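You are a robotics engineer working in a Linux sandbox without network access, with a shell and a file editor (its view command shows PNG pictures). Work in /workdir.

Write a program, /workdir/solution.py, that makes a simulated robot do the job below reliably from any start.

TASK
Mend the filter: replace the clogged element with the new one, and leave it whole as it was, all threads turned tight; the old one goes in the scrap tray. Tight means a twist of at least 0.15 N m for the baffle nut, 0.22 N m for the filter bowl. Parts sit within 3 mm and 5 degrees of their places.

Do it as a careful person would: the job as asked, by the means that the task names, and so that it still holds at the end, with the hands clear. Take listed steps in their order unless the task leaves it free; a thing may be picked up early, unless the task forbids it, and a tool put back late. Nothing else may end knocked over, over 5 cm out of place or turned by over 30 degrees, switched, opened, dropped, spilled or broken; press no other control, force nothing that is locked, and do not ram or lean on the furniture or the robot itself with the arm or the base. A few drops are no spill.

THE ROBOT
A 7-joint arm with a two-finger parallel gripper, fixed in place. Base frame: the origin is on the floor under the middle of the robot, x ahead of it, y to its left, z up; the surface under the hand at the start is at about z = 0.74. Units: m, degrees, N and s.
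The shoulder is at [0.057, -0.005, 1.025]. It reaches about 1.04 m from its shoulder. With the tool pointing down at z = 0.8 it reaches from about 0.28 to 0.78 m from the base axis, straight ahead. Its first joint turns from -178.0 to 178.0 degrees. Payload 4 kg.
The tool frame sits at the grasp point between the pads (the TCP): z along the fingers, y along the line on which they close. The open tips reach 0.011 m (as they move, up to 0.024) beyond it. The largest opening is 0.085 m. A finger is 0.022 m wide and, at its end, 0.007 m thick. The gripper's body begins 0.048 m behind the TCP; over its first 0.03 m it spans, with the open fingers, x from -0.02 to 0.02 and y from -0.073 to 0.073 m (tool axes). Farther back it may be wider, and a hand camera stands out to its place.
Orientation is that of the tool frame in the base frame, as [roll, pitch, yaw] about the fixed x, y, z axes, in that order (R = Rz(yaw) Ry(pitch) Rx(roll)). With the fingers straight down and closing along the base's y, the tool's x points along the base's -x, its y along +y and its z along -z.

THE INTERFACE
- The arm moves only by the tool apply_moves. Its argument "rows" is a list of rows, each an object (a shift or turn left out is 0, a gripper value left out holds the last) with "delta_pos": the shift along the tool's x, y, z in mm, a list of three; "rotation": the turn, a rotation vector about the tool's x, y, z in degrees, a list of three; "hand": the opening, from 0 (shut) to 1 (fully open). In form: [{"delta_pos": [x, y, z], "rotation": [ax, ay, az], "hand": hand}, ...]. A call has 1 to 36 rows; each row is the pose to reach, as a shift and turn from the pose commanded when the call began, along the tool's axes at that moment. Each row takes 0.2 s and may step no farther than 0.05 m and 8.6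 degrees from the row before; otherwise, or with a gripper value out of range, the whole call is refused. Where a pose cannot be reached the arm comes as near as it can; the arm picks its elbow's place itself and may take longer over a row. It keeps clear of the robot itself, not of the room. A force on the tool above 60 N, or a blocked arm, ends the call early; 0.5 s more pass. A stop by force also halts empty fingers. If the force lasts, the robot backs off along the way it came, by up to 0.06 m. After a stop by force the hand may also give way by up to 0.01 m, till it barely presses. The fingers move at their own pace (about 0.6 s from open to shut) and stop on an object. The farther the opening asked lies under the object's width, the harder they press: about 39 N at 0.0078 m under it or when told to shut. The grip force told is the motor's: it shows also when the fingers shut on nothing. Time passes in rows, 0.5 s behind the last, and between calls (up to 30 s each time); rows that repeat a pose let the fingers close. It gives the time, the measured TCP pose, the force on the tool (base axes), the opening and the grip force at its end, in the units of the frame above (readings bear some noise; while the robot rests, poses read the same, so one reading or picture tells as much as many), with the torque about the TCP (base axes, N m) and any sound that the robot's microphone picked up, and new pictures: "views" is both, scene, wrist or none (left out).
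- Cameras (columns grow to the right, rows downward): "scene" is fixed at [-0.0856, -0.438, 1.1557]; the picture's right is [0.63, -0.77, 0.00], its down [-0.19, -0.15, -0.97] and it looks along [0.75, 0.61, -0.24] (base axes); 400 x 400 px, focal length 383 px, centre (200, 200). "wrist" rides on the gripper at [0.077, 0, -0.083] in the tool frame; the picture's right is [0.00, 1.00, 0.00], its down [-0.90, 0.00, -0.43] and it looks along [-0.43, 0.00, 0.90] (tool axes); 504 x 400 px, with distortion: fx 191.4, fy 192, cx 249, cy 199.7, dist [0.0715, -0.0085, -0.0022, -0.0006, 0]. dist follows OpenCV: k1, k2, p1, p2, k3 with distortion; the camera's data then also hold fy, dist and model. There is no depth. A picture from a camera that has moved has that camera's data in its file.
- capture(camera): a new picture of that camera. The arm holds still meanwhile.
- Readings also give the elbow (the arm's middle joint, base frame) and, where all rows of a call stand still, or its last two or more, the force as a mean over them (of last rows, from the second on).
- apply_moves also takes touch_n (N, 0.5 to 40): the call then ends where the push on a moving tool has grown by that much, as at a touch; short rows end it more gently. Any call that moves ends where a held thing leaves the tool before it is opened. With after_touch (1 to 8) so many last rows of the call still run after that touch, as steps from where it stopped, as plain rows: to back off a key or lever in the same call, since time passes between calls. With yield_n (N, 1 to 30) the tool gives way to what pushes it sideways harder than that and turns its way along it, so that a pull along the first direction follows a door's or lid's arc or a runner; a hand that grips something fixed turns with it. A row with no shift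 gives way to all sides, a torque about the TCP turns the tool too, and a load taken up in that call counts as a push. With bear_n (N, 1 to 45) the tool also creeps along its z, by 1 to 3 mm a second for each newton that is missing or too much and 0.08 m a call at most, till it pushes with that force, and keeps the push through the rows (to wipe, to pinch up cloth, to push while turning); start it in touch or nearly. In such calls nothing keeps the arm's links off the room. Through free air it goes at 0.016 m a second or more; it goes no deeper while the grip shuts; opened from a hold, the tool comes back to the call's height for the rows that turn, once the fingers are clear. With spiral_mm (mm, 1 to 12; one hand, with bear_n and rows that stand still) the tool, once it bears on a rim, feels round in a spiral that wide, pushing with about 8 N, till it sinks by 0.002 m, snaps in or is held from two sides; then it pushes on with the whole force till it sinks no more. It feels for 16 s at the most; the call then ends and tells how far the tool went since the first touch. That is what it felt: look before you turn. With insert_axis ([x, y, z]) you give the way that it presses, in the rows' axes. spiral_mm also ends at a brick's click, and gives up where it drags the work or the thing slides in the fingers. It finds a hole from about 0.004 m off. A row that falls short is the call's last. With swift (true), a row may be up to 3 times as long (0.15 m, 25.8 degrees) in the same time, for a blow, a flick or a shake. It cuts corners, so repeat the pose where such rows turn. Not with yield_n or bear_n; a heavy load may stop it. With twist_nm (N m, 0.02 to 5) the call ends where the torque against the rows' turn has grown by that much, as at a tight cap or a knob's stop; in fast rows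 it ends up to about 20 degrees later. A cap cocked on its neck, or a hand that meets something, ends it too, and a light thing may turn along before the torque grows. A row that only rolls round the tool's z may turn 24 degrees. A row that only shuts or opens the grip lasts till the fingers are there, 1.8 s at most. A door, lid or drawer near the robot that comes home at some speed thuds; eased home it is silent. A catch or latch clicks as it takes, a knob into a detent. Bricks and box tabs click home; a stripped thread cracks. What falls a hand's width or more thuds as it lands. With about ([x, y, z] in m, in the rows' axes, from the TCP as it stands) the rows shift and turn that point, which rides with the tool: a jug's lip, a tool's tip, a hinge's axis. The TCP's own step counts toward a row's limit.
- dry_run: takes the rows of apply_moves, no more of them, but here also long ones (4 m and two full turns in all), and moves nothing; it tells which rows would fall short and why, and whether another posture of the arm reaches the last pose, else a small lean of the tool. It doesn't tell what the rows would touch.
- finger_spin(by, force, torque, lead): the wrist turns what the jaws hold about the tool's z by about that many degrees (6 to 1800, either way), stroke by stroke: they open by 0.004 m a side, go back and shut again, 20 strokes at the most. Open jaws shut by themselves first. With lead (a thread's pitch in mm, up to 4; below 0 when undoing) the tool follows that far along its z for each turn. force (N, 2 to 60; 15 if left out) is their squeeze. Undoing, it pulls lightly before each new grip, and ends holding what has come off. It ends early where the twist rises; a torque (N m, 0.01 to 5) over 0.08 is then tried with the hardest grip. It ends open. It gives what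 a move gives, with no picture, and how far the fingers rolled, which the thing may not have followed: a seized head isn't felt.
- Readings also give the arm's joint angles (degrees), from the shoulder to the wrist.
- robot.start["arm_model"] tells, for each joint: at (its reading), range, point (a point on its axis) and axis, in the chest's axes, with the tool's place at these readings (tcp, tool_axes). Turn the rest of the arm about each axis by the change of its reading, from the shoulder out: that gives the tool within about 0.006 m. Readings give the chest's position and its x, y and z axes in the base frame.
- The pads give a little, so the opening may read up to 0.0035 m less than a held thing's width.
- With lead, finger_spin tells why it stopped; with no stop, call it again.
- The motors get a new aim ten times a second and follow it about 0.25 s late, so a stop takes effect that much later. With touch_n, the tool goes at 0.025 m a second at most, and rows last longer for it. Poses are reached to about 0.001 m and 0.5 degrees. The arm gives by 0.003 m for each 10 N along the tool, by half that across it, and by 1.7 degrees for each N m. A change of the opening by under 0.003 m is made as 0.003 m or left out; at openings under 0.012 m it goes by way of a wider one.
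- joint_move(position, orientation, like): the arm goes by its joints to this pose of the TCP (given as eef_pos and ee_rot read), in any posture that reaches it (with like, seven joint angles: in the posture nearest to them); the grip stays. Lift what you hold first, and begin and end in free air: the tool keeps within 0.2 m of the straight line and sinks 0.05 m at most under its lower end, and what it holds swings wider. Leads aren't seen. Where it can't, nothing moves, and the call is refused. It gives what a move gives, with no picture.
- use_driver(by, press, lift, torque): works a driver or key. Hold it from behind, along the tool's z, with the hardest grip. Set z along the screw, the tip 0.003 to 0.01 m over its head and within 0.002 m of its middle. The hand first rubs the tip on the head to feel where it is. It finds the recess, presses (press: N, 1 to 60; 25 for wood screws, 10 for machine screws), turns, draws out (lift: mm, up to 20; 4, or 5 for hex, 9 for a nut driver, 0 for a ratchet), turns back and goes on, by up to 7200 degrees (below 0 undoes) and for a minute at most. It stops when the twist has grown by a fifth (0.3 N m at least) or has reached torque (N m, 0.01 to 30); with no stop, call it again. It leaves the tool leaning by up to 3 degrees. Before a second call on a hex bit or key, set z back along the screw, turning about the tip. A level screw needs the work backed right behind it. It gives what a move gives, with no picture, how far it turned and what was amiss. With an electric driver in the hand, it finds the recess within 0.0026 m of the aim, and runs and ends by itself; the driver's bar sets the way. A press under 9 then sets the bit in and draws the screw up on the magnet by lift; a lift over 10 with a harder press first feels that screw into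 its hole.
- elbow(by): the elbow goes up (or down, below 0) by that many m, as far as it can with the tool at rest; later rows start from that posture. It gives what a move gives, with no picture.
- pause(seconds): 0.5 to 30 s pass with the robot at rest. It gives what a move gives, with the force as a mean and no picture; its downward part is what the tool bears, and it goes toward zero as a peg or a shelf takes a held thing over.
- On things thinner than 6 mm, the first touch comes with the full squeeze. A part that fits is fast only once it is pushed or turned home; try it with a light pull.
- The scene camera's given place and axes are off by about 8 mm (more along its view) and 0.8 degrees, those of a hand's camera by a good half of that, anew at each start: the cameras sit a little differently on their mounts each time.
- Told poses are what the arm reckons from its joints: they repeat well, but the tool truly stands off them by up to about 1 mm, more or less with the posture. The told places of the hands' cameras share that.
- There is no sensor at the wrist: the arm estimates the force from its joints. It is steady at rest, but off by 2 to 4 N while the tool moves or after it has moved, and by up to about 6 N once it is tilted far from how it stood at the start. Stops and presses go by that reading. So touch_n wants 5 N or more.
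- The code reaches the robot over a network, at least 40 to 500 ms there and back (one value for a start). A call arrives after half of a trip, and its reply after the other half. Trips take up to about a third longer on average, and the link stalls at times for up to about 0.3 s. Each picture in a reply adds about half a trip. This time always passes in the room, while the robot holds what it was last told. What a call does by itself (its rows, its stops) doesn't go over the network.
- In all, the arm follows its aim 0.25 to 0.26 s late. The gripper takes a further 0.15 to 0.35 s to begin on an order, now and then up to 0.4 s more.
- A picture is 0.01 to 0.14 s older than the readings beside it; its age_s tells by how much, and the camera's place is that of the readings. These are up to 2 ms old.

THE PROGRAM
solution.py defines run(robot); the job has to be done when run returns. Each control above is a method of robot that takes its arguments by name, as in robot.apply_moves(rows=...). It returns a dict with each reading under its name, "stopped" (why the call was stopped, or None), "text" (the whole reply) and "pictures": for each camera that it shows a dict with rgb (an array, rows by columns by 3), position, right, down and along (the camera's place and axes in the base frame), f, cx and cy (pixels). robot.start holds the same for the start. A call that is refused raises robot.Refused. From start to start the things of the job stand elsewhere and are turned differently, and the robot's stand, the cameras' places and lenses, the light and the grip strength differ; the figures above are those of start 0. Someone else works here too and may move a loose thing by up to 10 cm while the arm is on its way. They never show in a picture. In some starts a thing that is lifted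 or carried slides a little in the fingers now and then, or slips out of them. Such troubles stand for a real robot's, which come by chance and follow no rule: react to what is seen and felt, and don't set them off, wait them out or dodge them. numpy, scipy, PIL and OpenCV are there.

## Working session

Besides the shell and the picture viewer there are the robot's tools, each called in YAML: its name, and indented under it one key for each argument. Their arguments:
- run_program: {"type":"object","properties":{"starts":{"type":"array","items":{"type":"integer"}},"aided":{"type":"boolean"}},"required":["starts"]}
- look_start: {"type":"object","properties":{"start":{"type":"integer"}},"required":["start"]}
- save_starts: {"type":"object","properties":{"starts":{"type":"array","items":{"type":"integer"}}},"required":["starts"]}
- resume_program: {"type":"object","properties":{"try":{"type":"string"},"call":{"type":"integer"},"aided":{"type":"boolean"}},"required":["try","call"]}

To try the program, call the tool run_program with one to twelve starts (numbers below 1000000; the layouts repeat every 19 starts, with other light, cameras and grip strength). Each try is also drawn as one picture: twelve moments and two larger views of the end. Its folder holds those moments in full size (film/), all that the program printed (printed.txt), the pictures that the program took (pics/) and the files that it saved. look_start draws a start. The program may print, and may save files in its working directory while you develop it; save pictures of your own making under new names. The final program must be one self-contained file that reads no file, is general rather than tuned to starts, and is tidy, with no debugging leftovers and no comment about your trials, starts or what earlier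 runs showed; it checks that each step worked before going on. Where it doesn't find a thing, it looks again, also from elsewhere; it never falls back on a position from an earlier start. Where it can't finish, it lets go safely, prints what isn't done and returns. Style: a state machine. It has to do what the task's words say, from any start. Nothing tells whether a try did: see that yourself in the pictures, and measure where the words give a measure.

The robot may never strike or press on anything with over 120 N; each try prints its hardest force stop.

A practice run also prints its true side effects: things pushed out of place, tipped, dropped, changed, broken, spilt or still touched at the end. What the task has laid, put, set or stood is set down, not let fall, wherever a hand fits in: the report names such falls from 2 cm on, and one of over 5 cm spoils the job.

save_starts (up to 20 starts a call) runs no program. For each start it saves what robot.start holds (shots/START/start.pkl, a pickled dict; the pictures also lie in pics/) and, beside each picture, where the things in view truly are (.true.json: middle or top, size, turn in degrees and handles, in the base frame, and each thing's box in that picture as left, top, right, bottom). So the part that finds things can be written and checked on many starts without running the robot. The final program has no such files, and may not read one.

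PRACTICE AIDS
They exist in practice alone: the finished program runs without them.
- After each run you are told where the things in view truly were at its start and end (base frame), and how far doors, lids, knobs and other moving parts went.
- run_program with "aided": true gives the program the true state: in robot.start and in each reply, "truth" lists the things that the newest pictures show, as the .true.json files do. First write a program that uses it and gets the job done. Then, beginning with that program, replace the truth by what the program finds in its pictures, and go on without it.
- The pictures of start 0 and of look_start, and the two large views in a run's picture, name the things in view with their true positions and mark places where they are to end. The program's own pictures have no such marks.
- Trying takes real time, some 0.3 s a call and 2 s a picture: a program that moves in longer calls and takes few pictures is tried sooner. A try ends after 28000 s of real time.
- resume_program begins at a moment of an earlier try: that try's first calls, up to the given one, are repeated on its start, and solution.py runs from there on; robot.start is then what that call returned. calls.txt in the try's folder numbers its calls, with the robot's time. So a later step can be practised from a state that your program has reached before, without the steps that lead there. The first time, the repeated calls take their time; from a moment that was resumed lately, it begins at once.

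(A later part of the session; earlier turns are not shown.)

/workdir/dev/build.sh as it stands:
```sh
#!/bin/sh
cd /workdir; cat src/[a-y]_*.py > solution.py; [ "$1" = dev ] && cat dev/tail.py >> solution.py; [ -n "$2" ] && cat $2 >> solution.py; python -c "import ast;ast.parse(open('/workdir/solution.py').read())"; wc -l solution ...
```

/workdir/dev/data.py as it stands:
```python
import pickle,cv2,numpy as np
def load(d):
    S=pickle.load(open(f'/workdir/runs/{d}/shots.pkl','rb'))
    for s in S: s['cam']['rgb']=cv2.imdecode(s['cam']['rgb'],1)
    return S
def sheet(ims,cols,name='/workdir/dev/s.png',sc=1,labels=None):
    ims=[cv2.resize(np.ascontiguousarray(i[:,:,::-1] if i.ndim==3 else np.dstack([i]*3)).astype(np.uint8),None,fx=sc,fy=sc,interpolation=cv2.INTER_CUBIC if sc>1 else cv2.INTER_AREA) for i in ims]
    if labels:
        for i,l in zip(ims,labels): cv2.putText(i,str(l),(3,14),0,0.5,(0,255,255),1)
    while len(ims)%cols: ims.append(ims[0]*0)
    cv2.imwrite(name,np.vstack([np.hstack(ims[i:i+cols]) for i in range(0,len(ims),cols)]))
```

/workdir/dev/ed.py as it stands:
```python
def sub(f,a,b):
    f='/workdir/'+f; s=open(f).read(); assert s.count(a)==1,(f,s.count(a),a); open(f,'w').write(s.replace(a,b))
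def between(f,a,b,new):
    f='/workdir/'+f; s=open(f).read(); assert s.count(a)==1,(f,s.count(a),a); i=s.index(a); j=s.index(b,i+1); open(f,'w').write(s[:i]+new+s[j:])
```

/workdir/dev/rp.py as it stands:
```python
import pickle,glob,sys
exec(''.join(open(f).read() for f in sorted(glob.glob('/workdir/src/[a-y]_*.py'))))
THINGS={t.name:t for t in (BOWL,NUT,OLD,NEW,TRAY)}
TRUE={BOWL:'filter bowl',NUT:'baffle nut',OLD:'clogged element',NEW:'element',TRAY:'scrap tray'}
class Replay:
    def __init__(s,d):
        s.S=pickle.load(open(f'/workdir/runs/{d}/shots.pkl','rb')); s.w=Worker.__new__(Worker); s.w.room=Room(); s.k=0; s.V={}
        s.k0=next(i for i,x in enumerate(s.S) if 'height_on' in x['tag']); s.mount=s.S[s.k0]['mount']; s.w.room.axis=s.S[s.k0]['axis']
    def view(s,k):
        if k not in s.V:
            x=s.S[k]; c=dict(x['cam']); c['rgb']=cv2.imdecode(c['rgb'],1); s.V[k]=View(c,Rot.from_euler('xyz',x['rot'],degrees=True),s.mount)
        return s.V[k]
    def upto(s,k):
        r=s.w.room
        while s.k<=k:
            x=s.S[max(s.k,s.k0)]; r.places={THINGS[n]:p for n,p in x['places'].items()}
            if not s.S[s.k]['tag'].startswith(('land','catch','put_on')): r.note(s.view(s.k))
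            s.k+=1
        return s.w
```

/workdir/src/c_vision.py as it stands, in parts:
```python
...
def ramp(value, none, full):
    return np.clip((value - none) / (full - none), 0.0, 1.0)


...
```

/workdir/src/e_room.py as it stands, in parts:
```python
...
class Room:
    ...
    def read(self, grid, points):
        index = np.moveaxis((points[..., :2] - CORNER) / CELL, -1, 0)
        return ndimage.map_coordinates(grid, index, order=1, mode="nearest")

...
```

save_starts:
  starts: [2000,2001,2002,2003,2004,2005,2006,2007,2008,2009,2010,2011,2012,2013,2014,2015,2016,2017,2018,2019]

```text
shots/2000: start.pkl, pics/000_scene.true.json, pics/000_wrist.true.json
shots/2001: start.pkl, pics/000_scene.true.json, pics/000_wrist.true.json
shots/2002: start.pkl, pics/000_scene.true.json, pics/000_wrist.true.json
shots/2003: start.pkl, pics/000_scene.true.json, pics/000_wrist.true.json
shots/2004: start.pkl, pics/000_scene.true.json, pics/000_wrist.true.json
shots/2005: start.pkl, pics/000_scene.true.json, pics/000_wrist.true.json
shots/2006: start.pkl, pics/000_scene.true.json, pics/000_wrist.true.json
shots/2007: start.pkl, pics/000_scene.true.json, pics/000_wrist.true.json
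shots/2008: start.pkl, pics/000_scene.true.json, pics/000_wrist.true.json
shots/2009: start.pkl, pics/000_scene.true.json, pics/000_wrist.true.json
shots/2010: start.pkl, pics/000_scene.true.json, pics/000_wrist.true.json
shots/2011: start.pkl, pics/000_scene.true.json, pics/000_wrist.true.json
shots/2012: start.pkl, pics/000_scene.true.json, pics/000_wrist.true.json
shots/2013: start.pkl, pics/000_scene.true.json, pics/000_wrist.true.json
shots/2014: start.pkl, pics/000_scene.true.json, pics/000_wrist.true.json
shots/2015: start.pkl, pics/000_scene.true.json, pics/000_wrist.true.json
shots/2016: start.pkl, pics/000_scene.true.json, pics/000_wrist.true.json
shots/2017: start.pkl, pics/000_scene.true.json, pics/000_wrist.true.json
shots/2018: start.pkl, pics/000_scene.true.json, pics/000_wrist.true.json
shots/2019: start.pkl, pics/000_scene.true.json, pics/000_wrist.true.json
```

save_starts:
  starts: [2020,2021,2022,2023,2024,2025,2026,2027,2028,2029,2030,2031,2032,2033,2034,2035,2036,2037,2038,2039]

```text
shots/2020: start.pkl, pics/000_scene.true.json, pics/000_wrist.true.json
shots/2021: start.pkl, pics/000_scene.true.json, pics/000_wrist.true.json
shots/2022: start.pkl, pics/000_scene.true.json, pics/000_wrist.true.json
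shots/2023: start.pkl, pics/000_scene.true.json, pics/000_wrist.true.json
shots/2024: start.pkl, pics/000_scene.true.json, pics/000_wrist.true.json
shots/2025: start.pkl, pics/000_scene.true.json, pics/000_wrist.true.json
shots/2026: start.pkl, pics/000_scene.true.json, pics/000_wrist.true.json
shots/2027: start.pkl, pics/000_scene.true.json, pics/000_wrist.true.json
shots/2028: start.pkl, pics/000_scene.true.json, pics/000_wrist.true.json
shots/2029: start.pkl, pics/000_scene.true.json, pics/000_wrist.true.json
shots/2030: start.pkl, pics/000_scene.true.json, pics/000_wrist.true.json
shots/2031: start.pkl, pics/000_scene.true.json, pics/000_wrist.true.json
shots/2032: start.pkl, pics/000_scene.true.json, pics/000_wrist.true.json
shots/2033: start.pkl, pics/000_scene.true.json, pics/000_wrist.true.json
shots/2034: start.pkl, pics/000_scene.true.json, pics/000_wrist.true.json
shots/2035: start.pkl, pics/000_scene.true.json, pics/000_wrist.true.json
shots/2036: start.pkl, pics/000_scene.true.json, pics/000_wrist.true.json
shots/2037: start.pkl, pics/000_scene.true.json, pics/000_wrist.true.json
shots/2038: start.pkl, pics/000_scene.true.json, pics/000_wrist.true.json
shots/2039: start.pkl, pics/000_scene.true.json, pics/000_wrist.true.json
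```

save_starts:
  starts: [2040,2041,2042,2043,2044,2045,2046,2047,2048,2049,2050,2051,2052,2053,2054,2055,2056,2057,2058,2059]

```text
shots/2040: start.pkl, pics/000_scene.true.json, pics/000_wrist.true.json
shots/2041: start.pkl, pics/000_scene.true.json, pics/000_wrist.true.json
shots/2042: start.pkl, pics/000_scene.true.json, pics/000_wrist.true.json
shots/2043: start.pkl, pics/000_scene.true.json, pics/000_wrist.true.json
shots/2044: start.pkl, pics/000_scene.true.json, pics/000_wrist.true.json
shots/2045: start.pkl, pics/000_scene.true.json, pics/000_wrist.true.json
shots/2046: start.pkl, pics/000_scene.true.json, pics/000_wrist.true.json
shots/2047: start.pkl, pics/000_scene.true.json, pics/000_wrist.true.json
shots/2048: start.pkl, pics/000_scene.true.json, pics/000_wrist.true.json
shots/2049: start.pkl, pics/000_scene.true.json, pics/000_wrist.true.json
shots/2050: start.pkl, pics/000_scene.true.json, pics/000_wrist.true.json
shots/2051: start.pkl, pics/000_scene.true.json, pics/000_wrist.true.json
shots/2052: start.pkl, pics/000_scene.true.json, pics/000_wrist.true.json
shots/2053: start.pkl, pics/000_scene.true.json, pics/000_wrist.true.json
shots/2054: start.pkl, pics/000_scene.true.json, pics/000_wrist.true.json
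shots/2055: start.pkl, pics/000_scene.true.json, pics/000_wrist.true.json
shots/2056: start.pkl, pics/000_scene.true.json, pics/000_wrist.true.json
shots/2057: start.pkl, pics/000_scene.true.json, pics/000_wrist.true.json
shots/2058: start.pkl, pics/000_scene.true.json, pics/000_wrist.true.json
shots/2059: start.pkl, pics/000_scene.true.json, pics/000_wrist.true.json
```

save_starts:
  starts: [2060,2061,2062,2063,2064,2065,2066,2067,2068,2069,2070,2071,2072,2073,2074,2075,2076,2077,2078,2079]

```text
shots/2060: start.pkl, pics/000_scene.true.json, pics/000_wrist.true.json
shots/2061: start.pkl, pics/000_scene.true.json, pics/000_wrist.true.json
shots/2062: start.pkl, pics/000_scene.true.json, pics/000_wrist.true.json
shots/2063: start.pkl, pics/000_scene.true.json, pics/000_wrist.true.json
shots/2064: start.pkl, pics/000_scene.true.json, pics/000_wrist.true.json
shots/2065: start.pkl, pics/000_scene.true.json, pics/000_wrist.true.json
shots/2066: start.pkl, pics/000_scene.true.json, pics/000_wrist.true.json
shots/2067: start.pkl, pics/000_scene.true.json, pics/000_wrist.true.json
shots/2068: start.pkl, pics/000_scene.true.json, pics/000_wrist.true.json
shots/2069: start.pkl, pics/000_scene.true.json, pics/000_wrist.true.json
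shots/2070: start.pkl, pics/000_scene.true.json, pics/000_wrist.true.json
shots/2071: start.pkl, pics/000_scene.true.json, pics/000_wrist.true.json
shots/2072: start.pkl, pics/000_scene.true.json, pics/000_wrist.true.json
shots/2073: start.pkl, pics/000_scene.true.json, pics/000_wrist.true.json
shots/2074: start.pkl, pics/000_scene.true.json, pics/000_wrist.true.json
shots/2075: start.pkl, pics/000_scene.true.json, pics/000_wrist.true.json
shots/2076: start.pkl, pics/000_scene.true.json, pics/000_wrist.true.json
shots/2077: start.pkl, pics/000_scene.true.json, pics/000_wrist.true.json
shots/2078: start.pkl, pics/000_scene.true.json, pics/000_wrist.true.json
shots/2079: start.pkl, pics/000_scene.true.json, pics/000_wrist.true.json
```

```bash
cd /workdir/dev; cat > casts.py <<'E'
import glob,pickle,cv2,numpy as np
rows=[]
def ref(im):
    p=cv2.GaussianBlur(im.astype(np.float32),(0,0),1.5)+4; r,g,b=np.moveaxis(p,2,0)
    G=np.log(g*g/(r*b)); lit=g>50
    m=lit&(G>np.percentile(G[lit],96)-0.15)
    return np.median(p[m],axis=0),m.mean(),(im.max(axis=2)>=253).mean(), np.std((np.log((im[...,0]+4.)/(im[...,1]+4.)))[m])
for f in sorted(glob.glob('/workdir/shots/*/pics/000_wrist.png')):
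    rows.append((f.split('/')[3],*ref(cv2.imread(f)[:,:,::-1])))
seen=set()
for d in sorted(glob.glob('/workdir/runs/02*/shots.pkl')):
    n=d.split('start')[1].split('/')[0]
    if n in seen: continue
    seen.add(n); S=pickle.load(open(d,'rb'))
    if len(S)>1 and 'survey' in S[1]['tag']: rows.append(('r'+n,*ref(cv2.imdecode(S[1]['cam']['rgb'],1))))
N=[r[0] for r in rows]; C=np.array([r[1] for r in rows])
Q={'g/r':C[:,1]/C[:,0],'g/b':C[:,1]/C[:,2],'g':C[:,1],'share':np.array([r[2] for r in rows]),'clip':np.array([r[3] for r in rows]),'noise':np.array([r[4] for r in rows])}
print(len(N))
for k,v in Q.items():
    o=np.argsort(v); print(k,'median %.3f sd %.3f'%(np.median(v),v.std()),'low',[(N[i],round(float(v[i]),3)) for i in o[:6]],'high',[(N[i],round(float(v[i]),3)) for i in o[-6:]])
E
python casts.py
```

```text
171
g/r median 1.270 sd 0.051 low [('2069', 1.064), ('r512', 1.077), ('r219', 1.183), ('r404', 1.186), ('r423', 1.189), ('2029', 1.191)] high [('r417', 1.363), ('2067', 1.371), ('r519', 1.383), ('r520', 1.387), ('2063', 1.428), ('r413', 1.479)]
g/b median 1.030 sd 0.038 low [('r413', 0.907), ('r417', 0.955), ('2038', 0.955), ('r306', 0.959), ('r519', 0.963), ('r504', 0.964)] high [('2014', 1.097), ('2039', 1.114), ('r512', 1.12), ('r223', 1.12), ('2', 1.121), ('2069', 1.169)]
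g median 142.403 sd 21.953 low [('r407', 91.309), ('r401', 96.654), ('2022', 99.386), ('2', 99.786), ('r505', 100.44), ('2023', 101.819)] high [('2015', 189.737), ('r317', 192.312), ('r510', 194.141), ('10', 198.384), ('2046', 201.777), ('2005', 205.256)]
share median 0.304 sd 0.117 low [('2063', 0.119), ('2020', 0.128), ('2077', 0.132), ('2039', 0.141), ('2003', 0.145), ('2060', 0.148)] high [('r509', 0.488), ('r224', 0.489), ('r212', 0.496), ('r402', 0.501), ('r516', 0.502), ('r307', 0.507)]
clip median 0.001 sd 0.027 low [('0', 0.0), ('1', 0.0), ('11', 0.0), ('2', 0.0), ('2003', 0.0), ('2010', 0.0)] high [('2069', 0.075), ('r317', 0.086), ('r420', 0.097), ('2056', 0.12), ('r510', 0.124), ('2005', 0.204)]
noise median 0.021 sd 0.004 low [('2065', 0.014), ('2006', 0.015), ('2015', 0.015), ('2050', 0.015), ('2079', 0.016), ('2064', 0.016)] high [('r513', 0.029), ('r406', 0.029), ('2023', 0.03), ('r413', 0.031), ('r501', 0.031), ('r209', 0.032)]
```

```bash
cd /workdir/dev; python - <<'E'
from data import *
n=['2069','2063','2005','2056','2022','2046']
sheet([cv2.imread(f'/workdir/shots/{k}/pics/000_wrist.png')[:,:,::-1] for k in n],3,sc=0.8,labels=n)
E
```

```text
(no output)
```

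View /workdir/dev/s.png

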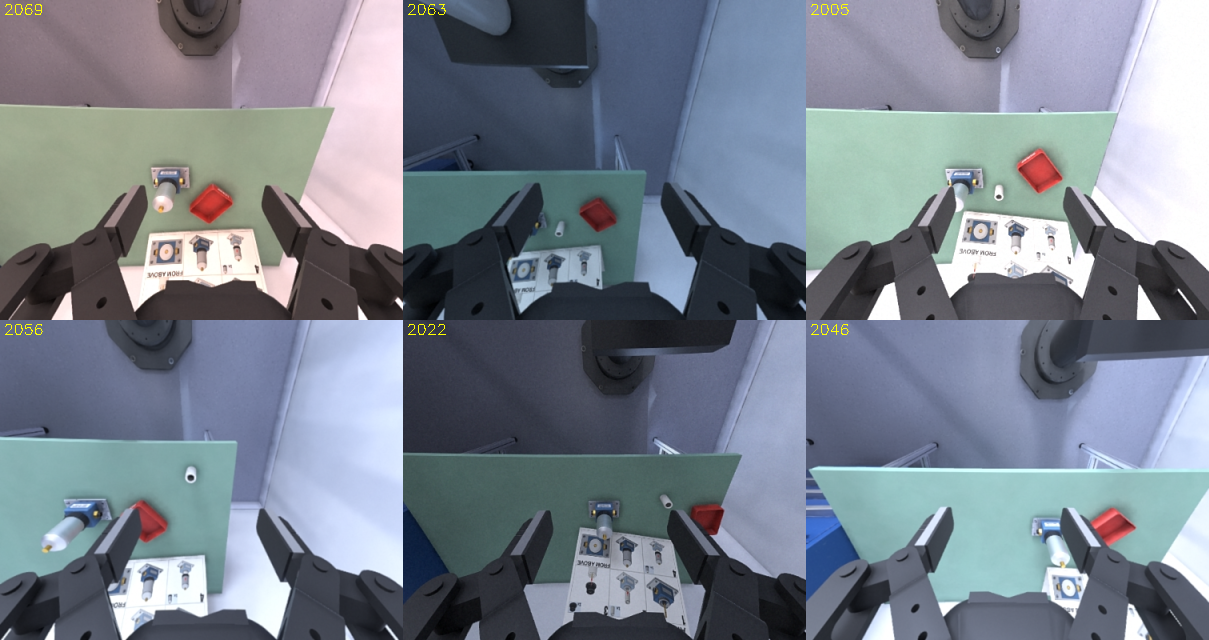

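```bash
cd /workdir/dev; cat > t12.py <<'E'
import glob,pickle,cv2,numpy as np
cv2.setNumThreads(1)
def old(p):
    r,g,b=np.moveaxis(p,2,0); c=(g>1.1*r)&(g>.9*b)&(g>50); return np.median(p[c],axis=0),c.mean()
def new(p):
    r,g,b=np.moveaxis(cv2.blur(p,(5,5)),2,0); G=np.log(g*g/(r*b))*(g>np.percentile(g,30)) -9*(g<=np.percentile(g,30))*0
    G=np.where(g>45,np.log(g*g/(r*b)),-1)
    c=G>np.percentile(G,95)-0.12; return np.median(p[c],axis=0),c.mean()
R=[]
for d in sorted(glob.glob('/workdir/runs/02[5-9]*/shots.pkl')):
    if '512' in d: continue
    for k,s in enumerate(pickle.load(open(d,'rb'))):
        p=cv2.GaussianBlur(cv2.imdecode(s['cam']['rgb'],1)[::2,::2].astype(np.float32),(0,0),0.6)+4
        a,sa=old(p); b,sb=new(p); q=np.log(b/a)
        R.append((d.split('/')[3],k,sa,sb,q[1],q[0]-q[1],q[2]-q[1]))
A=np.array([r[2:] for r in R]); print(len(R))
for j,n in enumerate(['old share','new share','light','warm','cold']):
    o=np.argsort(A[:,j]); print(n,np.percentile(A[:,j],[0,1,50,99,100]).round(3),[R[i][:2] for i in o[:3]],[R[i][:2] for i in o[-3:]])
E
python t12.py
```

```text
2713
old share [0.19  0.261 0.506 0.709 0.793] [('026_start407', 14), ('027_start418', 0), ('025_start304', 0)] [('027_start423', 45), ('027_start417', 43), ('027_start428', 60)]
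new share [0.18  0.243 0.484 0.691 0.783] [('026_start407', 14), ('026_start411', 2), ('027_start418', 0)] [('027_start423', 45), ('027_start428', 60), ('027_start417', 43)]
light [-0.067 -0.009  0.002  0.014  0.021] [('027_start413', 19), ('027_start413', 24), ('027_start413', 27)] [('026_start405', 9), ('028_start508', 18), ('027_start420', 41)]
warm [-0.01  -0.004 -0.     0.003  0.015] [('027_start414', 35), ('029_start513', 30), ('027_start414', 40)] [('027_start413', 8), ('028_start503', 32), ('027_start413', 19)]
cold [-0.015 -0.006 -0.001  0.001  0.013] [('029_start514', 16), ('029_start522', 34), ('026_start402', 19)] [('027_start428', 4), ('027_start413', 8), ('027_start413', 19)]
```

```bash
cd /workdir/dev; python - <<'E'
from ed import *
between('src/c_vision.py','def colour_maps(rgb):','            "black"','''def table_colour(picture):
    """The colour of the greenest large patch, which is the table's under any cast of the light."""
    red, green, blue = np.moveaxis(cv2.blur(picture, (5, 5)), 2, 0)
    greenness = np.where(green > 40.0, np.log(green ** 2 / (red * blue)), -1.0)
    return np.median(picture[greenness > np.percentile(greenness, 94) - 0.12], axis=0)


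def colour_maps(rgb):
    """How well each pixel fits each colour, from 0 to 1."""
    picture = cv2.GaussianBlur(rgb.astype(np.float32), (0, 0), 0.6) + 4.0
    red, light, blue = np.moveaxis(picture / table_colour(picture), 2, 0)
    warm, cold = np.log(red / light), np.log(blue / light)
    glare = ramp(picture.max(axis=2), 248.0, 257.0) * ramp(light, 1.0, 1.15)    # its hue is lost
    table = ramp(abs(warm), 0.16, 0.06) * ramp(abs(cold), 0.2, 0.1) * ramp(light, 0.25, 0.35) * (1 - glare)
    grey = np.maximum(ramp(warm, 0.05, 0.16) * ramp(warm, 0.42, 0.32), glare)
    return {"table": table,
            "solid": 1.0 - table,
            "pale": grey * ramp(light, 0.5, 0.75) * ramp(cold, 0.27, 0.19) * ramp(cold, -0.2, -0.1),
''')
E
cat > t13.py <<'E'
exec(open('/workdir/dev/rp.py').read())
from data import *
ims=[];L=[]
src=[(k,cv2.imread(f'/workdir/shots/{k}/pics/000_wrist.png')[:,:,::-1]) for k in ['2069','2063','2005','2046']]
src+=[('512',load('029_start512')[2]['cam']['rgb'])]
S=load('028_start510'); 
for g in [(1.35,1.15,1.05),(1.05,1.2,1.35)]:
    src.append((str(g),np.clip(S[3]['cam']['rgb']*np.array(g),0,255).astype(np.uint8)))
src.append(('510',S[3]['cam']['rgb']))
for k,im in src:
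    m=colour_maps(np.ascontiguousarray(im))
    o=m['table'][...,None]*[0,110,0]+m['pale'][...,None]*[255,255,255]+m['red'][...,None]*[255,0,0]+m['brass'][...,None]*[255,220,0]+m['black'][...,None]*[0,0,200]+m['brown'][...,None]*[150,80,0]
    ims+=[im[:300],np.clip(o,0,255)[:300]]; L+=[k,'']
sheet(ims,4,sc=0.7,labels=L)
E
python t13.py
```

```text
(no output)
```

View /workdir/dev/s.png

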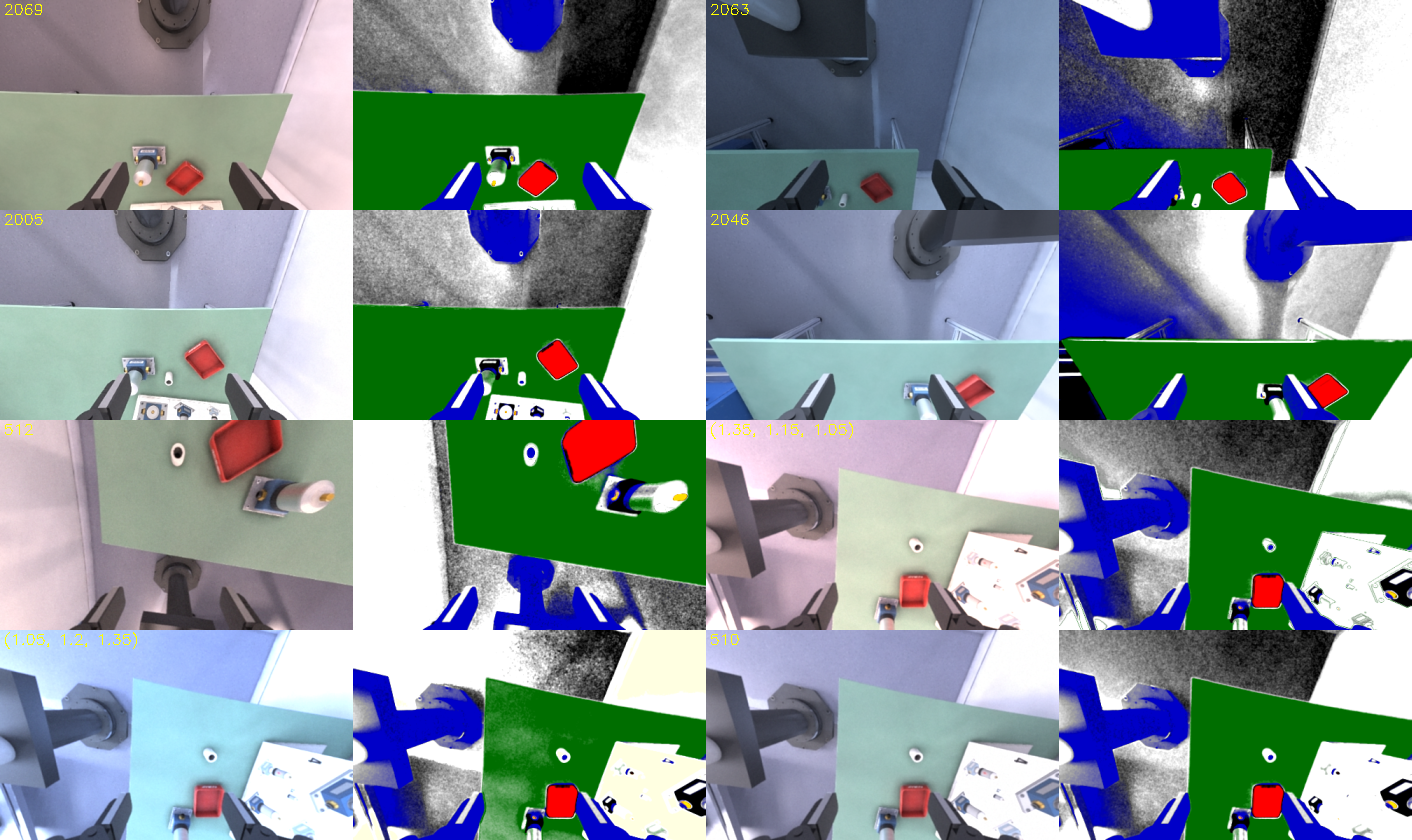

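```bash
cd /workdir; dev/build.sh dev
```

```text
1275 solution.py
```

run_program:
  starts: [512,2069,2063,2005,2046,2022,2056,2023,2039,2067,2015,2038]

```text
start 512: the program ran to its end; ended at 634 s after 277 calls; force stops 0; side effects: none; picture: runs/034_start512/film.png
truly, at the start (base frame, m): element middle [0.759, 0.17, 0.765], turned 142.0 degrees; filter bowl middle [0.718, -0.098, 0.846], turned -90.0 degrees; scrap tray top [0.806, 0.024, 0.744], turned -142.0 degrees
truly, at the end (base frame, m): filter bowl middle [0.718, -0.098, 0.846], turned 93.0 degrees; clogged element middle [0.795, 0.017, 0.769], turned -125.0 degrees; scrap tray top [0.806, 0.024, 0.744], turned -142.0 degrees; scrap tray middle [0.806, 0.024, 0.757], turned -142.0 degrees; air filter leaflet middle [1.04, 0.039, 0.873], turned -87.0 degrees
[277] The filter is mended.

start 2069: the program ran to its end; ended at 637 s after 297 calls; force stops 0; side effects: none; picture: runs/034_start2069/film.png
truly, at the start (base frame, m): element middle [0.748, 0.246, 0.765], turned 82.0 degrees; filter bowl middle [0.668, -0.098, 0.846], turned -90.0 degrees; scrap tray top [0.771, 0.04, 0.744], turned -130.0 degrees
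truly, at the end (base frame, m): filter bowl middle [0.668, -0.098, 0.846], turned 95.0 degrees; clogged element middle [0.772, 0.038, 0.769], turned -93.0 degrees; scrap tray top [0.771, 0.04, 0.744], turned -130.0 degrees; scrap tray middle [0.771, 0.04, 0.757], turned -130.0 degrees; air filter leaflet middle [1.019, 0.011, 0.873], turned -86.0 degrees
[297] The filter is mended.

start 2063: the program ran to its end; ended at 605 s after 272 calls; force stops 0; side effects: none; picture: runs/034_start2063/film.png
truly, at the start (base frame, m): element middle [0.746, 0.077, 0.765], turned 40.0 degrees; filter bowl middle [0.718, -0.048, 0.846], turned -90.0 degrees; scrap tray top [0.68, 0.236, 0.744], turned 124.0 degrees
truly, at the end (base frame, m): filter bowl middle [0.718, -0.048, 0.846], turned 93.0 degrees; clogged element middle [0.681, 0.237, 0.769], turned -81.0 degrees; scrap tray top [0.68, 0.236, 0.744], turned 124.0 degrees; air filter leaflet middle [0.998, 0.044, 0.873], turned -84.0 degrees; scrap tray middle [0.68, 0.236, 0.757], turned 124.0 degrees
[272] The filter is mended.

start 2005: the program ran to its end; ended at 663 s after 302 calls; force stops 0; side effects: none; picture: runs/034_start2005/film.png
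truly, at the start (base frame, m): element middle [0.713, 0.122, 0.765], turned 21.0 degrees; filter bowl middle [0.668, 0.002, 0.846], turned -90.0 degrees; scrap tray top [0.632, 0.259, 0.744], turned -51.0 degrees; scrap tray middle [0.632, 0.259, 0.757], turned -51.0 degrees
truly, at the end (base frame, m): filter bowl middle [0.668, 0.002, 0.846], turned 96.0 degrees; clogged element middle [0.632, 0.258, 0.769], turned -171.0 degrees; scrap tray middle [0.632, 0.259, 0.757], turned -51.0 degrees; air filter leaflet middle [0.944, 0.177, 0.873], turned -98.0 degrees
[158] tighten the nut: the baffle nut has moved
[302] The filter is mended.

start 2046: the program ran to its end; ended at 662 s after 310 calls; force stops 0; side effects: none; picture: runs/034_start2046/film.png
truly, at the start (base frame, m): element middle [0.851, 0.001, 0.765], turned 14.0 degrees; filter bowl middle [0.668, -0.148, 0.846], turned -90.0 degrees; scrap tray top [0.656, 0.054, 0.744], turned -129.0 degrees
truly, at the end (base frame, m): filter bowl middle [0.668, -0.148, 0.846], turned 90.0 degrees; clogged element middle [0.664, 0.049, 0.769], turned -57.0 degrees; scrap tray top [0.656, 0.054, 0.744], turned -129.0 degrees; scrap tray middle [0.656, 0.054, 0.757], turned -129.0 degrees; air filter leaflet middle [0.995, 0.077, 0.873], turned -92.0 degrees
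[310] The filter is mended.

start 2022: the program ran to its end; ended at 613 s after 271 calls; force stops 0; side effects: none; picture: runs/034_start2022/film.png
truly, at the start (base frame, m): element middle [0.617, 0.138, 0.765], turned -123.0 degrees; filter bowl middle [0.668, -0.098, 0.846], turned -90.0 degrees; scrap tray top [0.712, 0.308, 0.744], turned 94.0 degrees
truly, at the end (base frame, m): filter bowl middle [0.668, -0.098, 0.846], turned 93.0 degrees; clogged element middle [0.712, 0.293, 0.769], turned -72.0 degrees; air filter leaflet middle [0.897, -0.014, 0.873], turned -100.0 degrees
[271] The filter is mended.

start 2056: the program ran to its end; ended at 681 s after 298 calls; force stops 0; side effects: none; picture: runs/034_start2056/film.png
truly, at the start (base frame, m): element middle [0.582, 0.236, 0.765], turned -95.0 degrees; filter bowl middle [0.718, -0.098, 0.846], turned -90.0 degrees; scrap tray top [0.76, 0.074, 0.744], turned -53.0 degrees
truly, at the end (base frame, m): filter bowl middle [0.718, -0.098, 0.846], turned 94.0 degrees; clogged element middle [0.761, 0.074, 0.769], turned -91.0 degrees; scrap tray top [0.76, 0.074, 0.744], turned -53.0 degrees; scrap tray middle [0.76, 0.074, 0.757], turned -53.0 degrees; air filter leaflet middle [1.055, 0.079, 0.873], turned -86.0 degrees
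[298] The filter is mended.

start 2023: the program ran to its end; ended at 662 s after 299 calls; force stops 0; side effects: none; picture: runs/034_start2023/film.png
truly, at the start (base frame, m): element middle [0.639, 0.212, 0.765], turned -179.0 degrees; filter bowl middle [0.618, -0.148, 0.846], turned -90.0 degrees; scrap tray top [0.58, 0.038, 0.744], turned -48.0 degrees; scrap tray middle [0.58, 0.038, 0.757], turned -48.0 degrees
truly, at the end (base frame, m): filter bowl middle [0.618, -0.148, 0.846], turned 169.0 degrees; clogged element middle [0.58, 0.038, 0.769], turned -86.0 degrees; scrap tray top [0.58, 0.038, 0.744], turned -48.0 degrees; scrap tray middle [0.58, 0.038, 0.757], turned -48.0 degrees; air filter leaflet middle [0.887, -0.1, 0.873], turned -109.0 degrees
[240] tighten the bowl: the filter bowl has moved
[299] The filter is mended.

start 2039: the program ran to its end; ended at 645 s after 297 calls; force stops 0; side effects: none; picture: runs/034_start2039/film.png
truly, at the start (base frame, m): element middle [0.701, 0.245, 0.765], turned 147.0 degrees; filter bowl middle [0.668, -0.048, 0.846], turned -90.0 degrees; scrap tray top [0.631, 0.106, 0.744], turned -2.0 degrees
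truly, at the end (base frame, m): filter bowl middle [0.668, -0.048, 0.846], turned -19.0 degrees; clogged element middle [0.633, 0.108, 0.769], turned -120.0 degrees; scrap tray top [0.631, 0.106, 0.744], turned -2.0 degrees; scrap tray middle [0.631, 0.106, 0.757], turned -2.0 degrees; air filter leaflet middle [0.937, 0.12, 0.873], turned -82.0 degrees
[297] The filter is mended.

start 2067: the program ran to its end; ended at 701 s after 305 calls; force stops 0; side effects: none; picture: runs/034_start2067/film.png
truly, at the start (base frame, m): element middle [0.675, 0.18, 0.765], turned -54.0 degrees; filter bowl middle [0.618, -0.098, 0.846], turned -90.0 degrees; scrap tray top [0.579, 0.054, 0.744], turned -120.0 degrees
truly, at the end (base frame, m): filter bowl middle [0.618, -0.098, 0.846], turned 92.0 degrees; clogged element middle [0.581, 0.056, 0.769], turned -99.0 degrees; scrap tray top [0.579, 0.054, 0.744], turned -120.0 degrees; scrap tray middle [0.579, 0.054, 0.757], turned -120.0 degrees; air filter leaflet middle [0.922, -0.002, 0.873], turned -102.0 degrees
[157] tighten the nut: the baffle nut has moved
[305] The filter is mended.

start 2015: the program ran to its end; ended at 640 s after 273 calls; force stops 0; side effects: none; picture: runs/034_start2015/film.png
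truly, at the start (base frame, m): element middle [0.7, -0.088, 0.765], turned 177.0 degrees; filter bowl middle [0.618, -0.098, 0.846], turned -90.0 degrees; scrap tray top [0.619, 0.077, 0.744], turned 120.0 degrees
truly, at the end (base frame, m): filter bowl middle [0.618, -0.098, 0.846], turned 94.0 degrees; clogged element middle [0.618, 0.079, 0.769], turned -87.0 degrees; scrap tray top [0.619, 0.077, 0.744], turned 120.0 degrees; scrap tray middle [0.619, 0.077, 0.757], turned 120.0 degrees; air filter leaflet middle [0.935, 0.103, 0.873], turned -101.0 degrees
[273] The filter is mended.

start 2038: the program ran to its end; ended at 655 s after 274 calls; force stops 0; side effects: none; picture: runs/034_start2038/film.png
truly, at the start (base frame, m): element middle [0.596, 0.012, 0.765], turned -158.0 degrees; filter bowl middle [0.618, -0.098, 0.846], turned -90.0 degrees; scrap tray top [0.627, 0.148, 0.744], turned -51.0 degrees; scrap tray middle [0.627, 0.148, 0.757], turned -51.0 degrees
truly, at the end (base frame, m): filter bowl middle [0.618, -0.098, 0.846], turned 93.0 degrees; clogged element middle [0.628, 0.148, 0.769], turned -80.0 degrees; scrap tray top [0.627, 0.148, 0.744], turned -51.0 degrees; scrap tray middle [0.627, 0.148, 0.757], turned -51.0 degrees; air filter leaflet middle [0.897, 0.07, 0.873], turned -72.0 degrees
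[274] The filter is mended.
```

```bash
cd /workdir; python dev/sum.py 034; grep -n "install\b" runs/034_start2039/log.txt | grep -E "lower|pick|catch" | tail -16 | cut -c1-150
```

```text
tart2005 g33 L811 L770 L795 P841 P877 [1195 z875] idle0.23 0.11 0.17 0.17 0.12 0.26 0.25 0.26 0.14 0.11 [2154 z870] idle-0.04 0.45 P868 [1070 z863] idle0.19 0.56 0.56 0.46 0.59 0.58 0.28 0.85 []
tart2015 g26 L810 L770 L794 P842 P877 [2199 z870] idle-0.04 0.46 P868 [1088 z862] idle0.09 0.76 []
tart2022 g39 L810 L770 L794 P842 P878 [2175 z872] idle-0.15 0.13 -0.02 0.09 0.26 0.35 0.36 0.24 0.47 P869 [1086 z865] idle-0.03 0.62 []
tart2023 g27 L811 L770 L794 P853 P853 P852 P853 P853 P853 P853 P877 [2200 z872] idle0.15 0.45 P868 [1083 z861] idle0.14 0.31 0.32 0.24 0.30 0.92 []
tart2038 g45 L810 L770 L794 P842 P881 P877 [2172 z873] idle-0.09 0.13 0.20 0.12 0.43 P868 P868 [1081 z864] idle-0.05 0.45 0.50 1.07 []
tart2039 g43 L811 L767 L794 P842 P882 P881 P882 P883 P877 [2159 z871] idle-0.03 -0.15 -0.12 -0.07 -0.05 0.02 0.09 0.20 0.21 0.23 [2170 z872] idle-0.03 0.19 0.48 P872 P868 [1075 z861] idle0.06 0.41 0.36 0.54 []
tart2046 g35 L810 L770 L794 L791 P842 P878 [2188 z873] idle-0.03 0.27 0.28 0.20 0.34 P869 [1086 z863] idle-0.06 0.63 []
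tart2056 g29 L810 L770 L794 P842 P882 P882 P882 P882 P883 P883 P883 P883 P882 P882 P883 P883 P884 P883 [2376 z870] idle-0.17 0.32 0.48 P871 P873 P868 [1091 z864] idle-0.13 0.68 []
tart2063 g35 L811 L770 L794 P841 P877 [2188 z872] idle-0.14 0.13 0.21 0.37 P868 P868 [1084 z864] idle0.06 0.22 0.34 0.90 []
tart2067 g41 L810 L770 L791 P852 P852 P853 P842 P882 P883 P882 P883 P882 P883 P883 P875 [2169 z871] idle0.13 0.19 0.34 0.51 P875 P875 P875 P875 P875 P875 P875 [1072 z864] idle0.19 0.54 0.69 0.78 []
tart2069 g26 L811 L769 L794 L790 P854 P842 P883 P877 [2205 z871] idle0.13 0.36 0.02 0.14 0.18 0.18 0.17 0.20 0.40 P868 [1074 z863] idle0.11 0.20 0.39 0.35 0.64 []
start512 g32 L811 L768 L795 P842 P877 [2185 z872] idle-0.01 0.34 0.49 P868 P868 [1076 z864] idle0.15 0.44 0.55 0.34 0.69 0.94 []
168:168 370 catch_thread<put_on<install [668.4, -47.0, 904.9, 120.6, 0.2, 0.1] SHOT28 {}
174:174 381 catch_thread<put_on<install [667.3, -46.1, 877.1, 120.6, 0.1, 0.1] F[1.6, -0.2, 2.7] Tz0.07 op0.0281 g42.2 j[-56, 61, 47, 80, 99] 
175:175 388 catch_thread<put_on<install [666.8, -48.4, 875.9, -129.7, -0.0, -0.0] F[-1.5, -1.9, 5.1] Tz-0.13 op0.0281 g42.9 j[-2, 63, 2, 68, -126] 
176:176 389 catch_thread<put_on<install [666.9, -48.3, 876.0, -129.7, -0.1, 0.1] F[3.5, -2.9, -8.7] Tz-0.16 op0.0281 g42.9 j[-2, 63, 2, 68, -126] 
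177:177 390 catch_thread<put_on<install [666.9, -48.3, 876.0, -129.7, -0.2, 0.1] F[0.1, -2.7, -0.1] Tz-0.12 op0.0281 g43.3 j[-2, 63, 2, 69, -126] 
249:249 540 fingers<pick<install [680.0, -187.8, 937.4, 102.8, -0.1, -0.1] F[1.5, -0.9, -1.4] Tz0.01 op0.0851 g0.1 j[-72, 42, 61, 97, 97] 
250:250 542 travel<pick<install [680.1, -188.1, 882.5, 102.8, -0.1, -0.1] F[1.9, 0.7, 0.6] Tz-0.12 op0.0851 g0.1 j[-70, 48, 61, 90, 94] 
251:251 542 look<pick<install [680.1, -188.1, 882.5, 102.8, -0.1, -0.1] SHOT31 {}
252:252 543 fingers<pick<install [680.2, -188.0, 882.5, 102.8, -0.1, -0.1] F[2.0, 0.6, 0.7] Tz-0.13 op0.0785 g0.1 j[-70, 48, 61, 90, 94] 
253:253 544 pick<install [680.5, -187.6, 835.3, 102.8, -0.1, -0.1] F[0.8, 1.2, -1.5] Tz-0.24 op0.0785 g0.1 j[-70, 52, 64, 86, 92] 
254:254 546 pick<install [680.8, -188.1, 810.0, 102.8, -0.1, -0.1] F[2.1, 0.8, 0.8] Tz-0.05 op0.0785 g0.0 j[-69, 53, 64, 84, 92] 
258:258 554 catch_thread<put_on<install [667.6, -46.6, 967.9, 120.6, -0.3, -0.2] SHOT32 {}
261:261 564 catch_thread<put_on<install [667.8, -46.5, 868.5, 120.6, -0.0, 0.2] F[-0.8, 0.0, 3.8] Tz0.01 op0.0533 g41.8 j[-73, 61, 62, 87, 93] 
262:262 572 catch_thread<put_on<install [667.0, -47.6, 866.7, -129.4, -0.1, -0.0] F[-4.5, 0.6, 3.4] Tz-0.07 op0.0533 g41.6 j[-27, 63, 23, 70, -139] 
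263:263 573 catch_thread<put_on<install [666.9, -47.6, 866.8, -129.4, -0.1, -0.0] F[-1.1, 1.4, -9.2] Tz-0.09 op0.0533 g41.5 j[-27, 63, 23, 70, -139] 
264:264 574 catch_thread<put_on<install [666.9, -47.6, 866.7, -129.4, -0.1, -0.0] F[-3.6, 1.6, -1.9] Tz-0.1 op0.0533 g42.5 j[-27, 63, 23, 70, -139] 
```

```bash
cd /workdir; dev/build.sh; python -m pyflakes solution.py 2>&1 | head; awk 'length>108{print FILENAME": "FNR": "length}' solution.py; awk '{if(length>100)n++}END{print n" lines over 100"}' solution.py; python - <<'E'
import ast,re
s=open('solution.py').read(); t=ast.parse(s)
names=set()
for n in ast.walk(t):
    if isinstance(n,(ast.FunctionDef,ast.ClassDef)): names.add(n.name)
for n in t.body:
    if isinstance(n,ast.Assign):
        for x in ast.walk(n.targets[0]):
            if isinstance(x,ast.Name): names.add(x.id)
print('used once:',[n for n in names if len(re.findall(r'\b'+n+r'\b',s))<2])
for f in ast.walk(t):
    if isinstance(f,ast.FunctionDef):
        st={x.id for x in ast.walk(f) if isinstance(x,ast.Name) and isinstance(x.ctx,ast.Store)}|{a.arg for a in f.args.args}
        ld={x.id for x in ast.walk(f) if isinstance(x,ast.Name) and isinstance(x.ctx,ast.Load)}
        u=st-ld-{'_','self'}
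        if u: print(f.name,'unused',u)
E
grep -nE "open\(|pickle|truth|start [0-9]|trial|debug|TODO" solution.py
```

```text
1226 solution.py
python3.13: No module named pyflakes
solution.py: 789: 111
solution.py: 819: 110
32 lines over 100
used once: []
```

```bash
cd /workdir; cp solution.py /tmp/before.py; awk 'length>100{print FILENAME":"FNR":"$0}' src/*.py
```

```text
src/b_things.py:56:BOWL = Thing("filter bowl", 0.107, turned(0.107, (0.0, 0.029), (0.024, 0.029), *DOME, (0.107, 0.0055)),
src/c_vision.py:32:    table = ramp(abs(warm), 0.16, 0.06) * ramp(abs(cold), 0.2, 0.1) * ramp(light, 0.25, 0.35) * (1 - glare)
src/c_vision.py:97:        return np.all((pixels > 2) & (pixels < [self.camera["rgb"].shape[1] - 3, FINGER_ROW]), axis=-1)
src/d_arm.py:80:    camera = [[x, y, z] for x, z in [(0.055, -0.088), (0.075, -0.078), (0.098, -0.068), (0.106, -0.095)]
src/d_arm.py:116:        return View(self.robot.capture(camera="wrist")["pictures"]["wrist"], rotation(self.here), mount)
src/d_arm.py:142:            count = int(np.ceil(max(shift / step, angle / (turn if only_rolls else min(turn, 8.0)), 1)))
src/e_room.py:34:        beside[max(columns[0] - 8, 0):columns[0] + 2] = beside[columns[-1] - 1:columns[-1] + 9] = True
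src/f_job.py:36:    slant: float        # the hand's pitch at which the thing then stands; None in a grip by its ends
src/f_job.py:47:        return max(abs(self.slant - np.clip(self.slant, *PITCHES)) - (30.0 if thing is NUT else 6.0), 0.0)
src/f_job.py:82:        """The poses' costs, with more for straining the arm or bringing its points near anything."""
src/f_job.py:122:                          for side in HEADINGS for pitch in (0, -15, -30, -45) for more in (0.0, 0.05)])
src/f_job.py:147:                                                        or room.could_hold(thing, leaning[None])[0]):
src/f_job.py:162:        return seen if shift < 0.012 and score > thing.sure * (0.6 if shift < 0.003 else 1.0) else None
src/f_job.py:177:        stations = stations[(room.read(room.to_edge, stations) > 0.02) & (apart(stations, SHOULDER) < 0.85)]
src/f_job.py:178:        stations = [np.r_[last[:2], TABLE]] * 2 + sorted(stations, key=lambda spot: apart(spot, last))
src/f_job.py:215:        """The best way to grip the thing: one that lets it be stood up, if there is room for that."""
src/f_job.py:219:                     + (0.0 if grip.square else 1.2 + abs(180.0 if grip.slant is None else grip.slant) / 300.0)
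src/f_job.py:220:                     + (0.0 if thing is OLD else min(grip.misfit(thing) / 4.0, 1.5)) for grip in grips]
src/f_job.py:237:                for pitch in {*np.arange(PITCHES[0], PITCHES[1] + 1, 5.0), np.clip(-offset, *PITCHES)}:
src/f_job.py:239:                    along = thing.tips + 0.008 + 0.007 * abs(np.sin(np.radians(slant))) - thing.height / 2
src/f_job.py:249:        return [Grip(self.pads_at(pose(place[:3], bearing(place) + wrap(toward + turn), pitch), thing.height),
src/f_job.py:367:        """Whether the held thing, once laid down from this pose, offers a grip that stands it up."""
src/f_job.py:388:        self.close_on(thing, np.r_[self.room.axis, middle, 0.0, 0.0, 0.0], Grip(grip, thing.width, 0.0))
src/f_job.py:419:        side = STROKE / 2 if thing.lead else np.clip(self.arm.aim[3] - bearing(self.room.axis), -90, 120)
src/f_job.py:455:            if self.feel(raised(pressed, -thing.lead * STROKE / 360.0, -STROKE), turn=12.0, twist_nm=SNUG):
src/f_job.py:511:        print("Not done: " + ", ".join(names[names.index(state):]) if state else "The filter is mended.")
src/f_job.py:525:        self.arm.move(within_reach(backed(self.arm.aim, np.clip(TABLE + 0.22 - self.arm.aim[2], 0, 0.09))))
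src/f_job.py:544:        agreeing = max((places[apart(places, place) < 0.025] for place in places), key=len, default=[])
src/f_job.py:554:        for above, side in [(0.1, 120), (0.1, 0), (0.1, -120), (0.036, -120), (0.036, 0), (0.036, 120)]:
src/f_job.py:563:            pixels = [view.remount(guess[:6]).project([*guess[6:], DRAIN]) - pixel for view, pixel in spots]
src/f_job.py:571:        room.places = {thing: np.r_[room.axis, thing.seat, 0.0, 0.0, 0.0] for thing in (BOWL, NUT, OLD)}
src/f_job.py:585:        """Notes how high a part shows while it is still home; tells whether it was the first look."""
```

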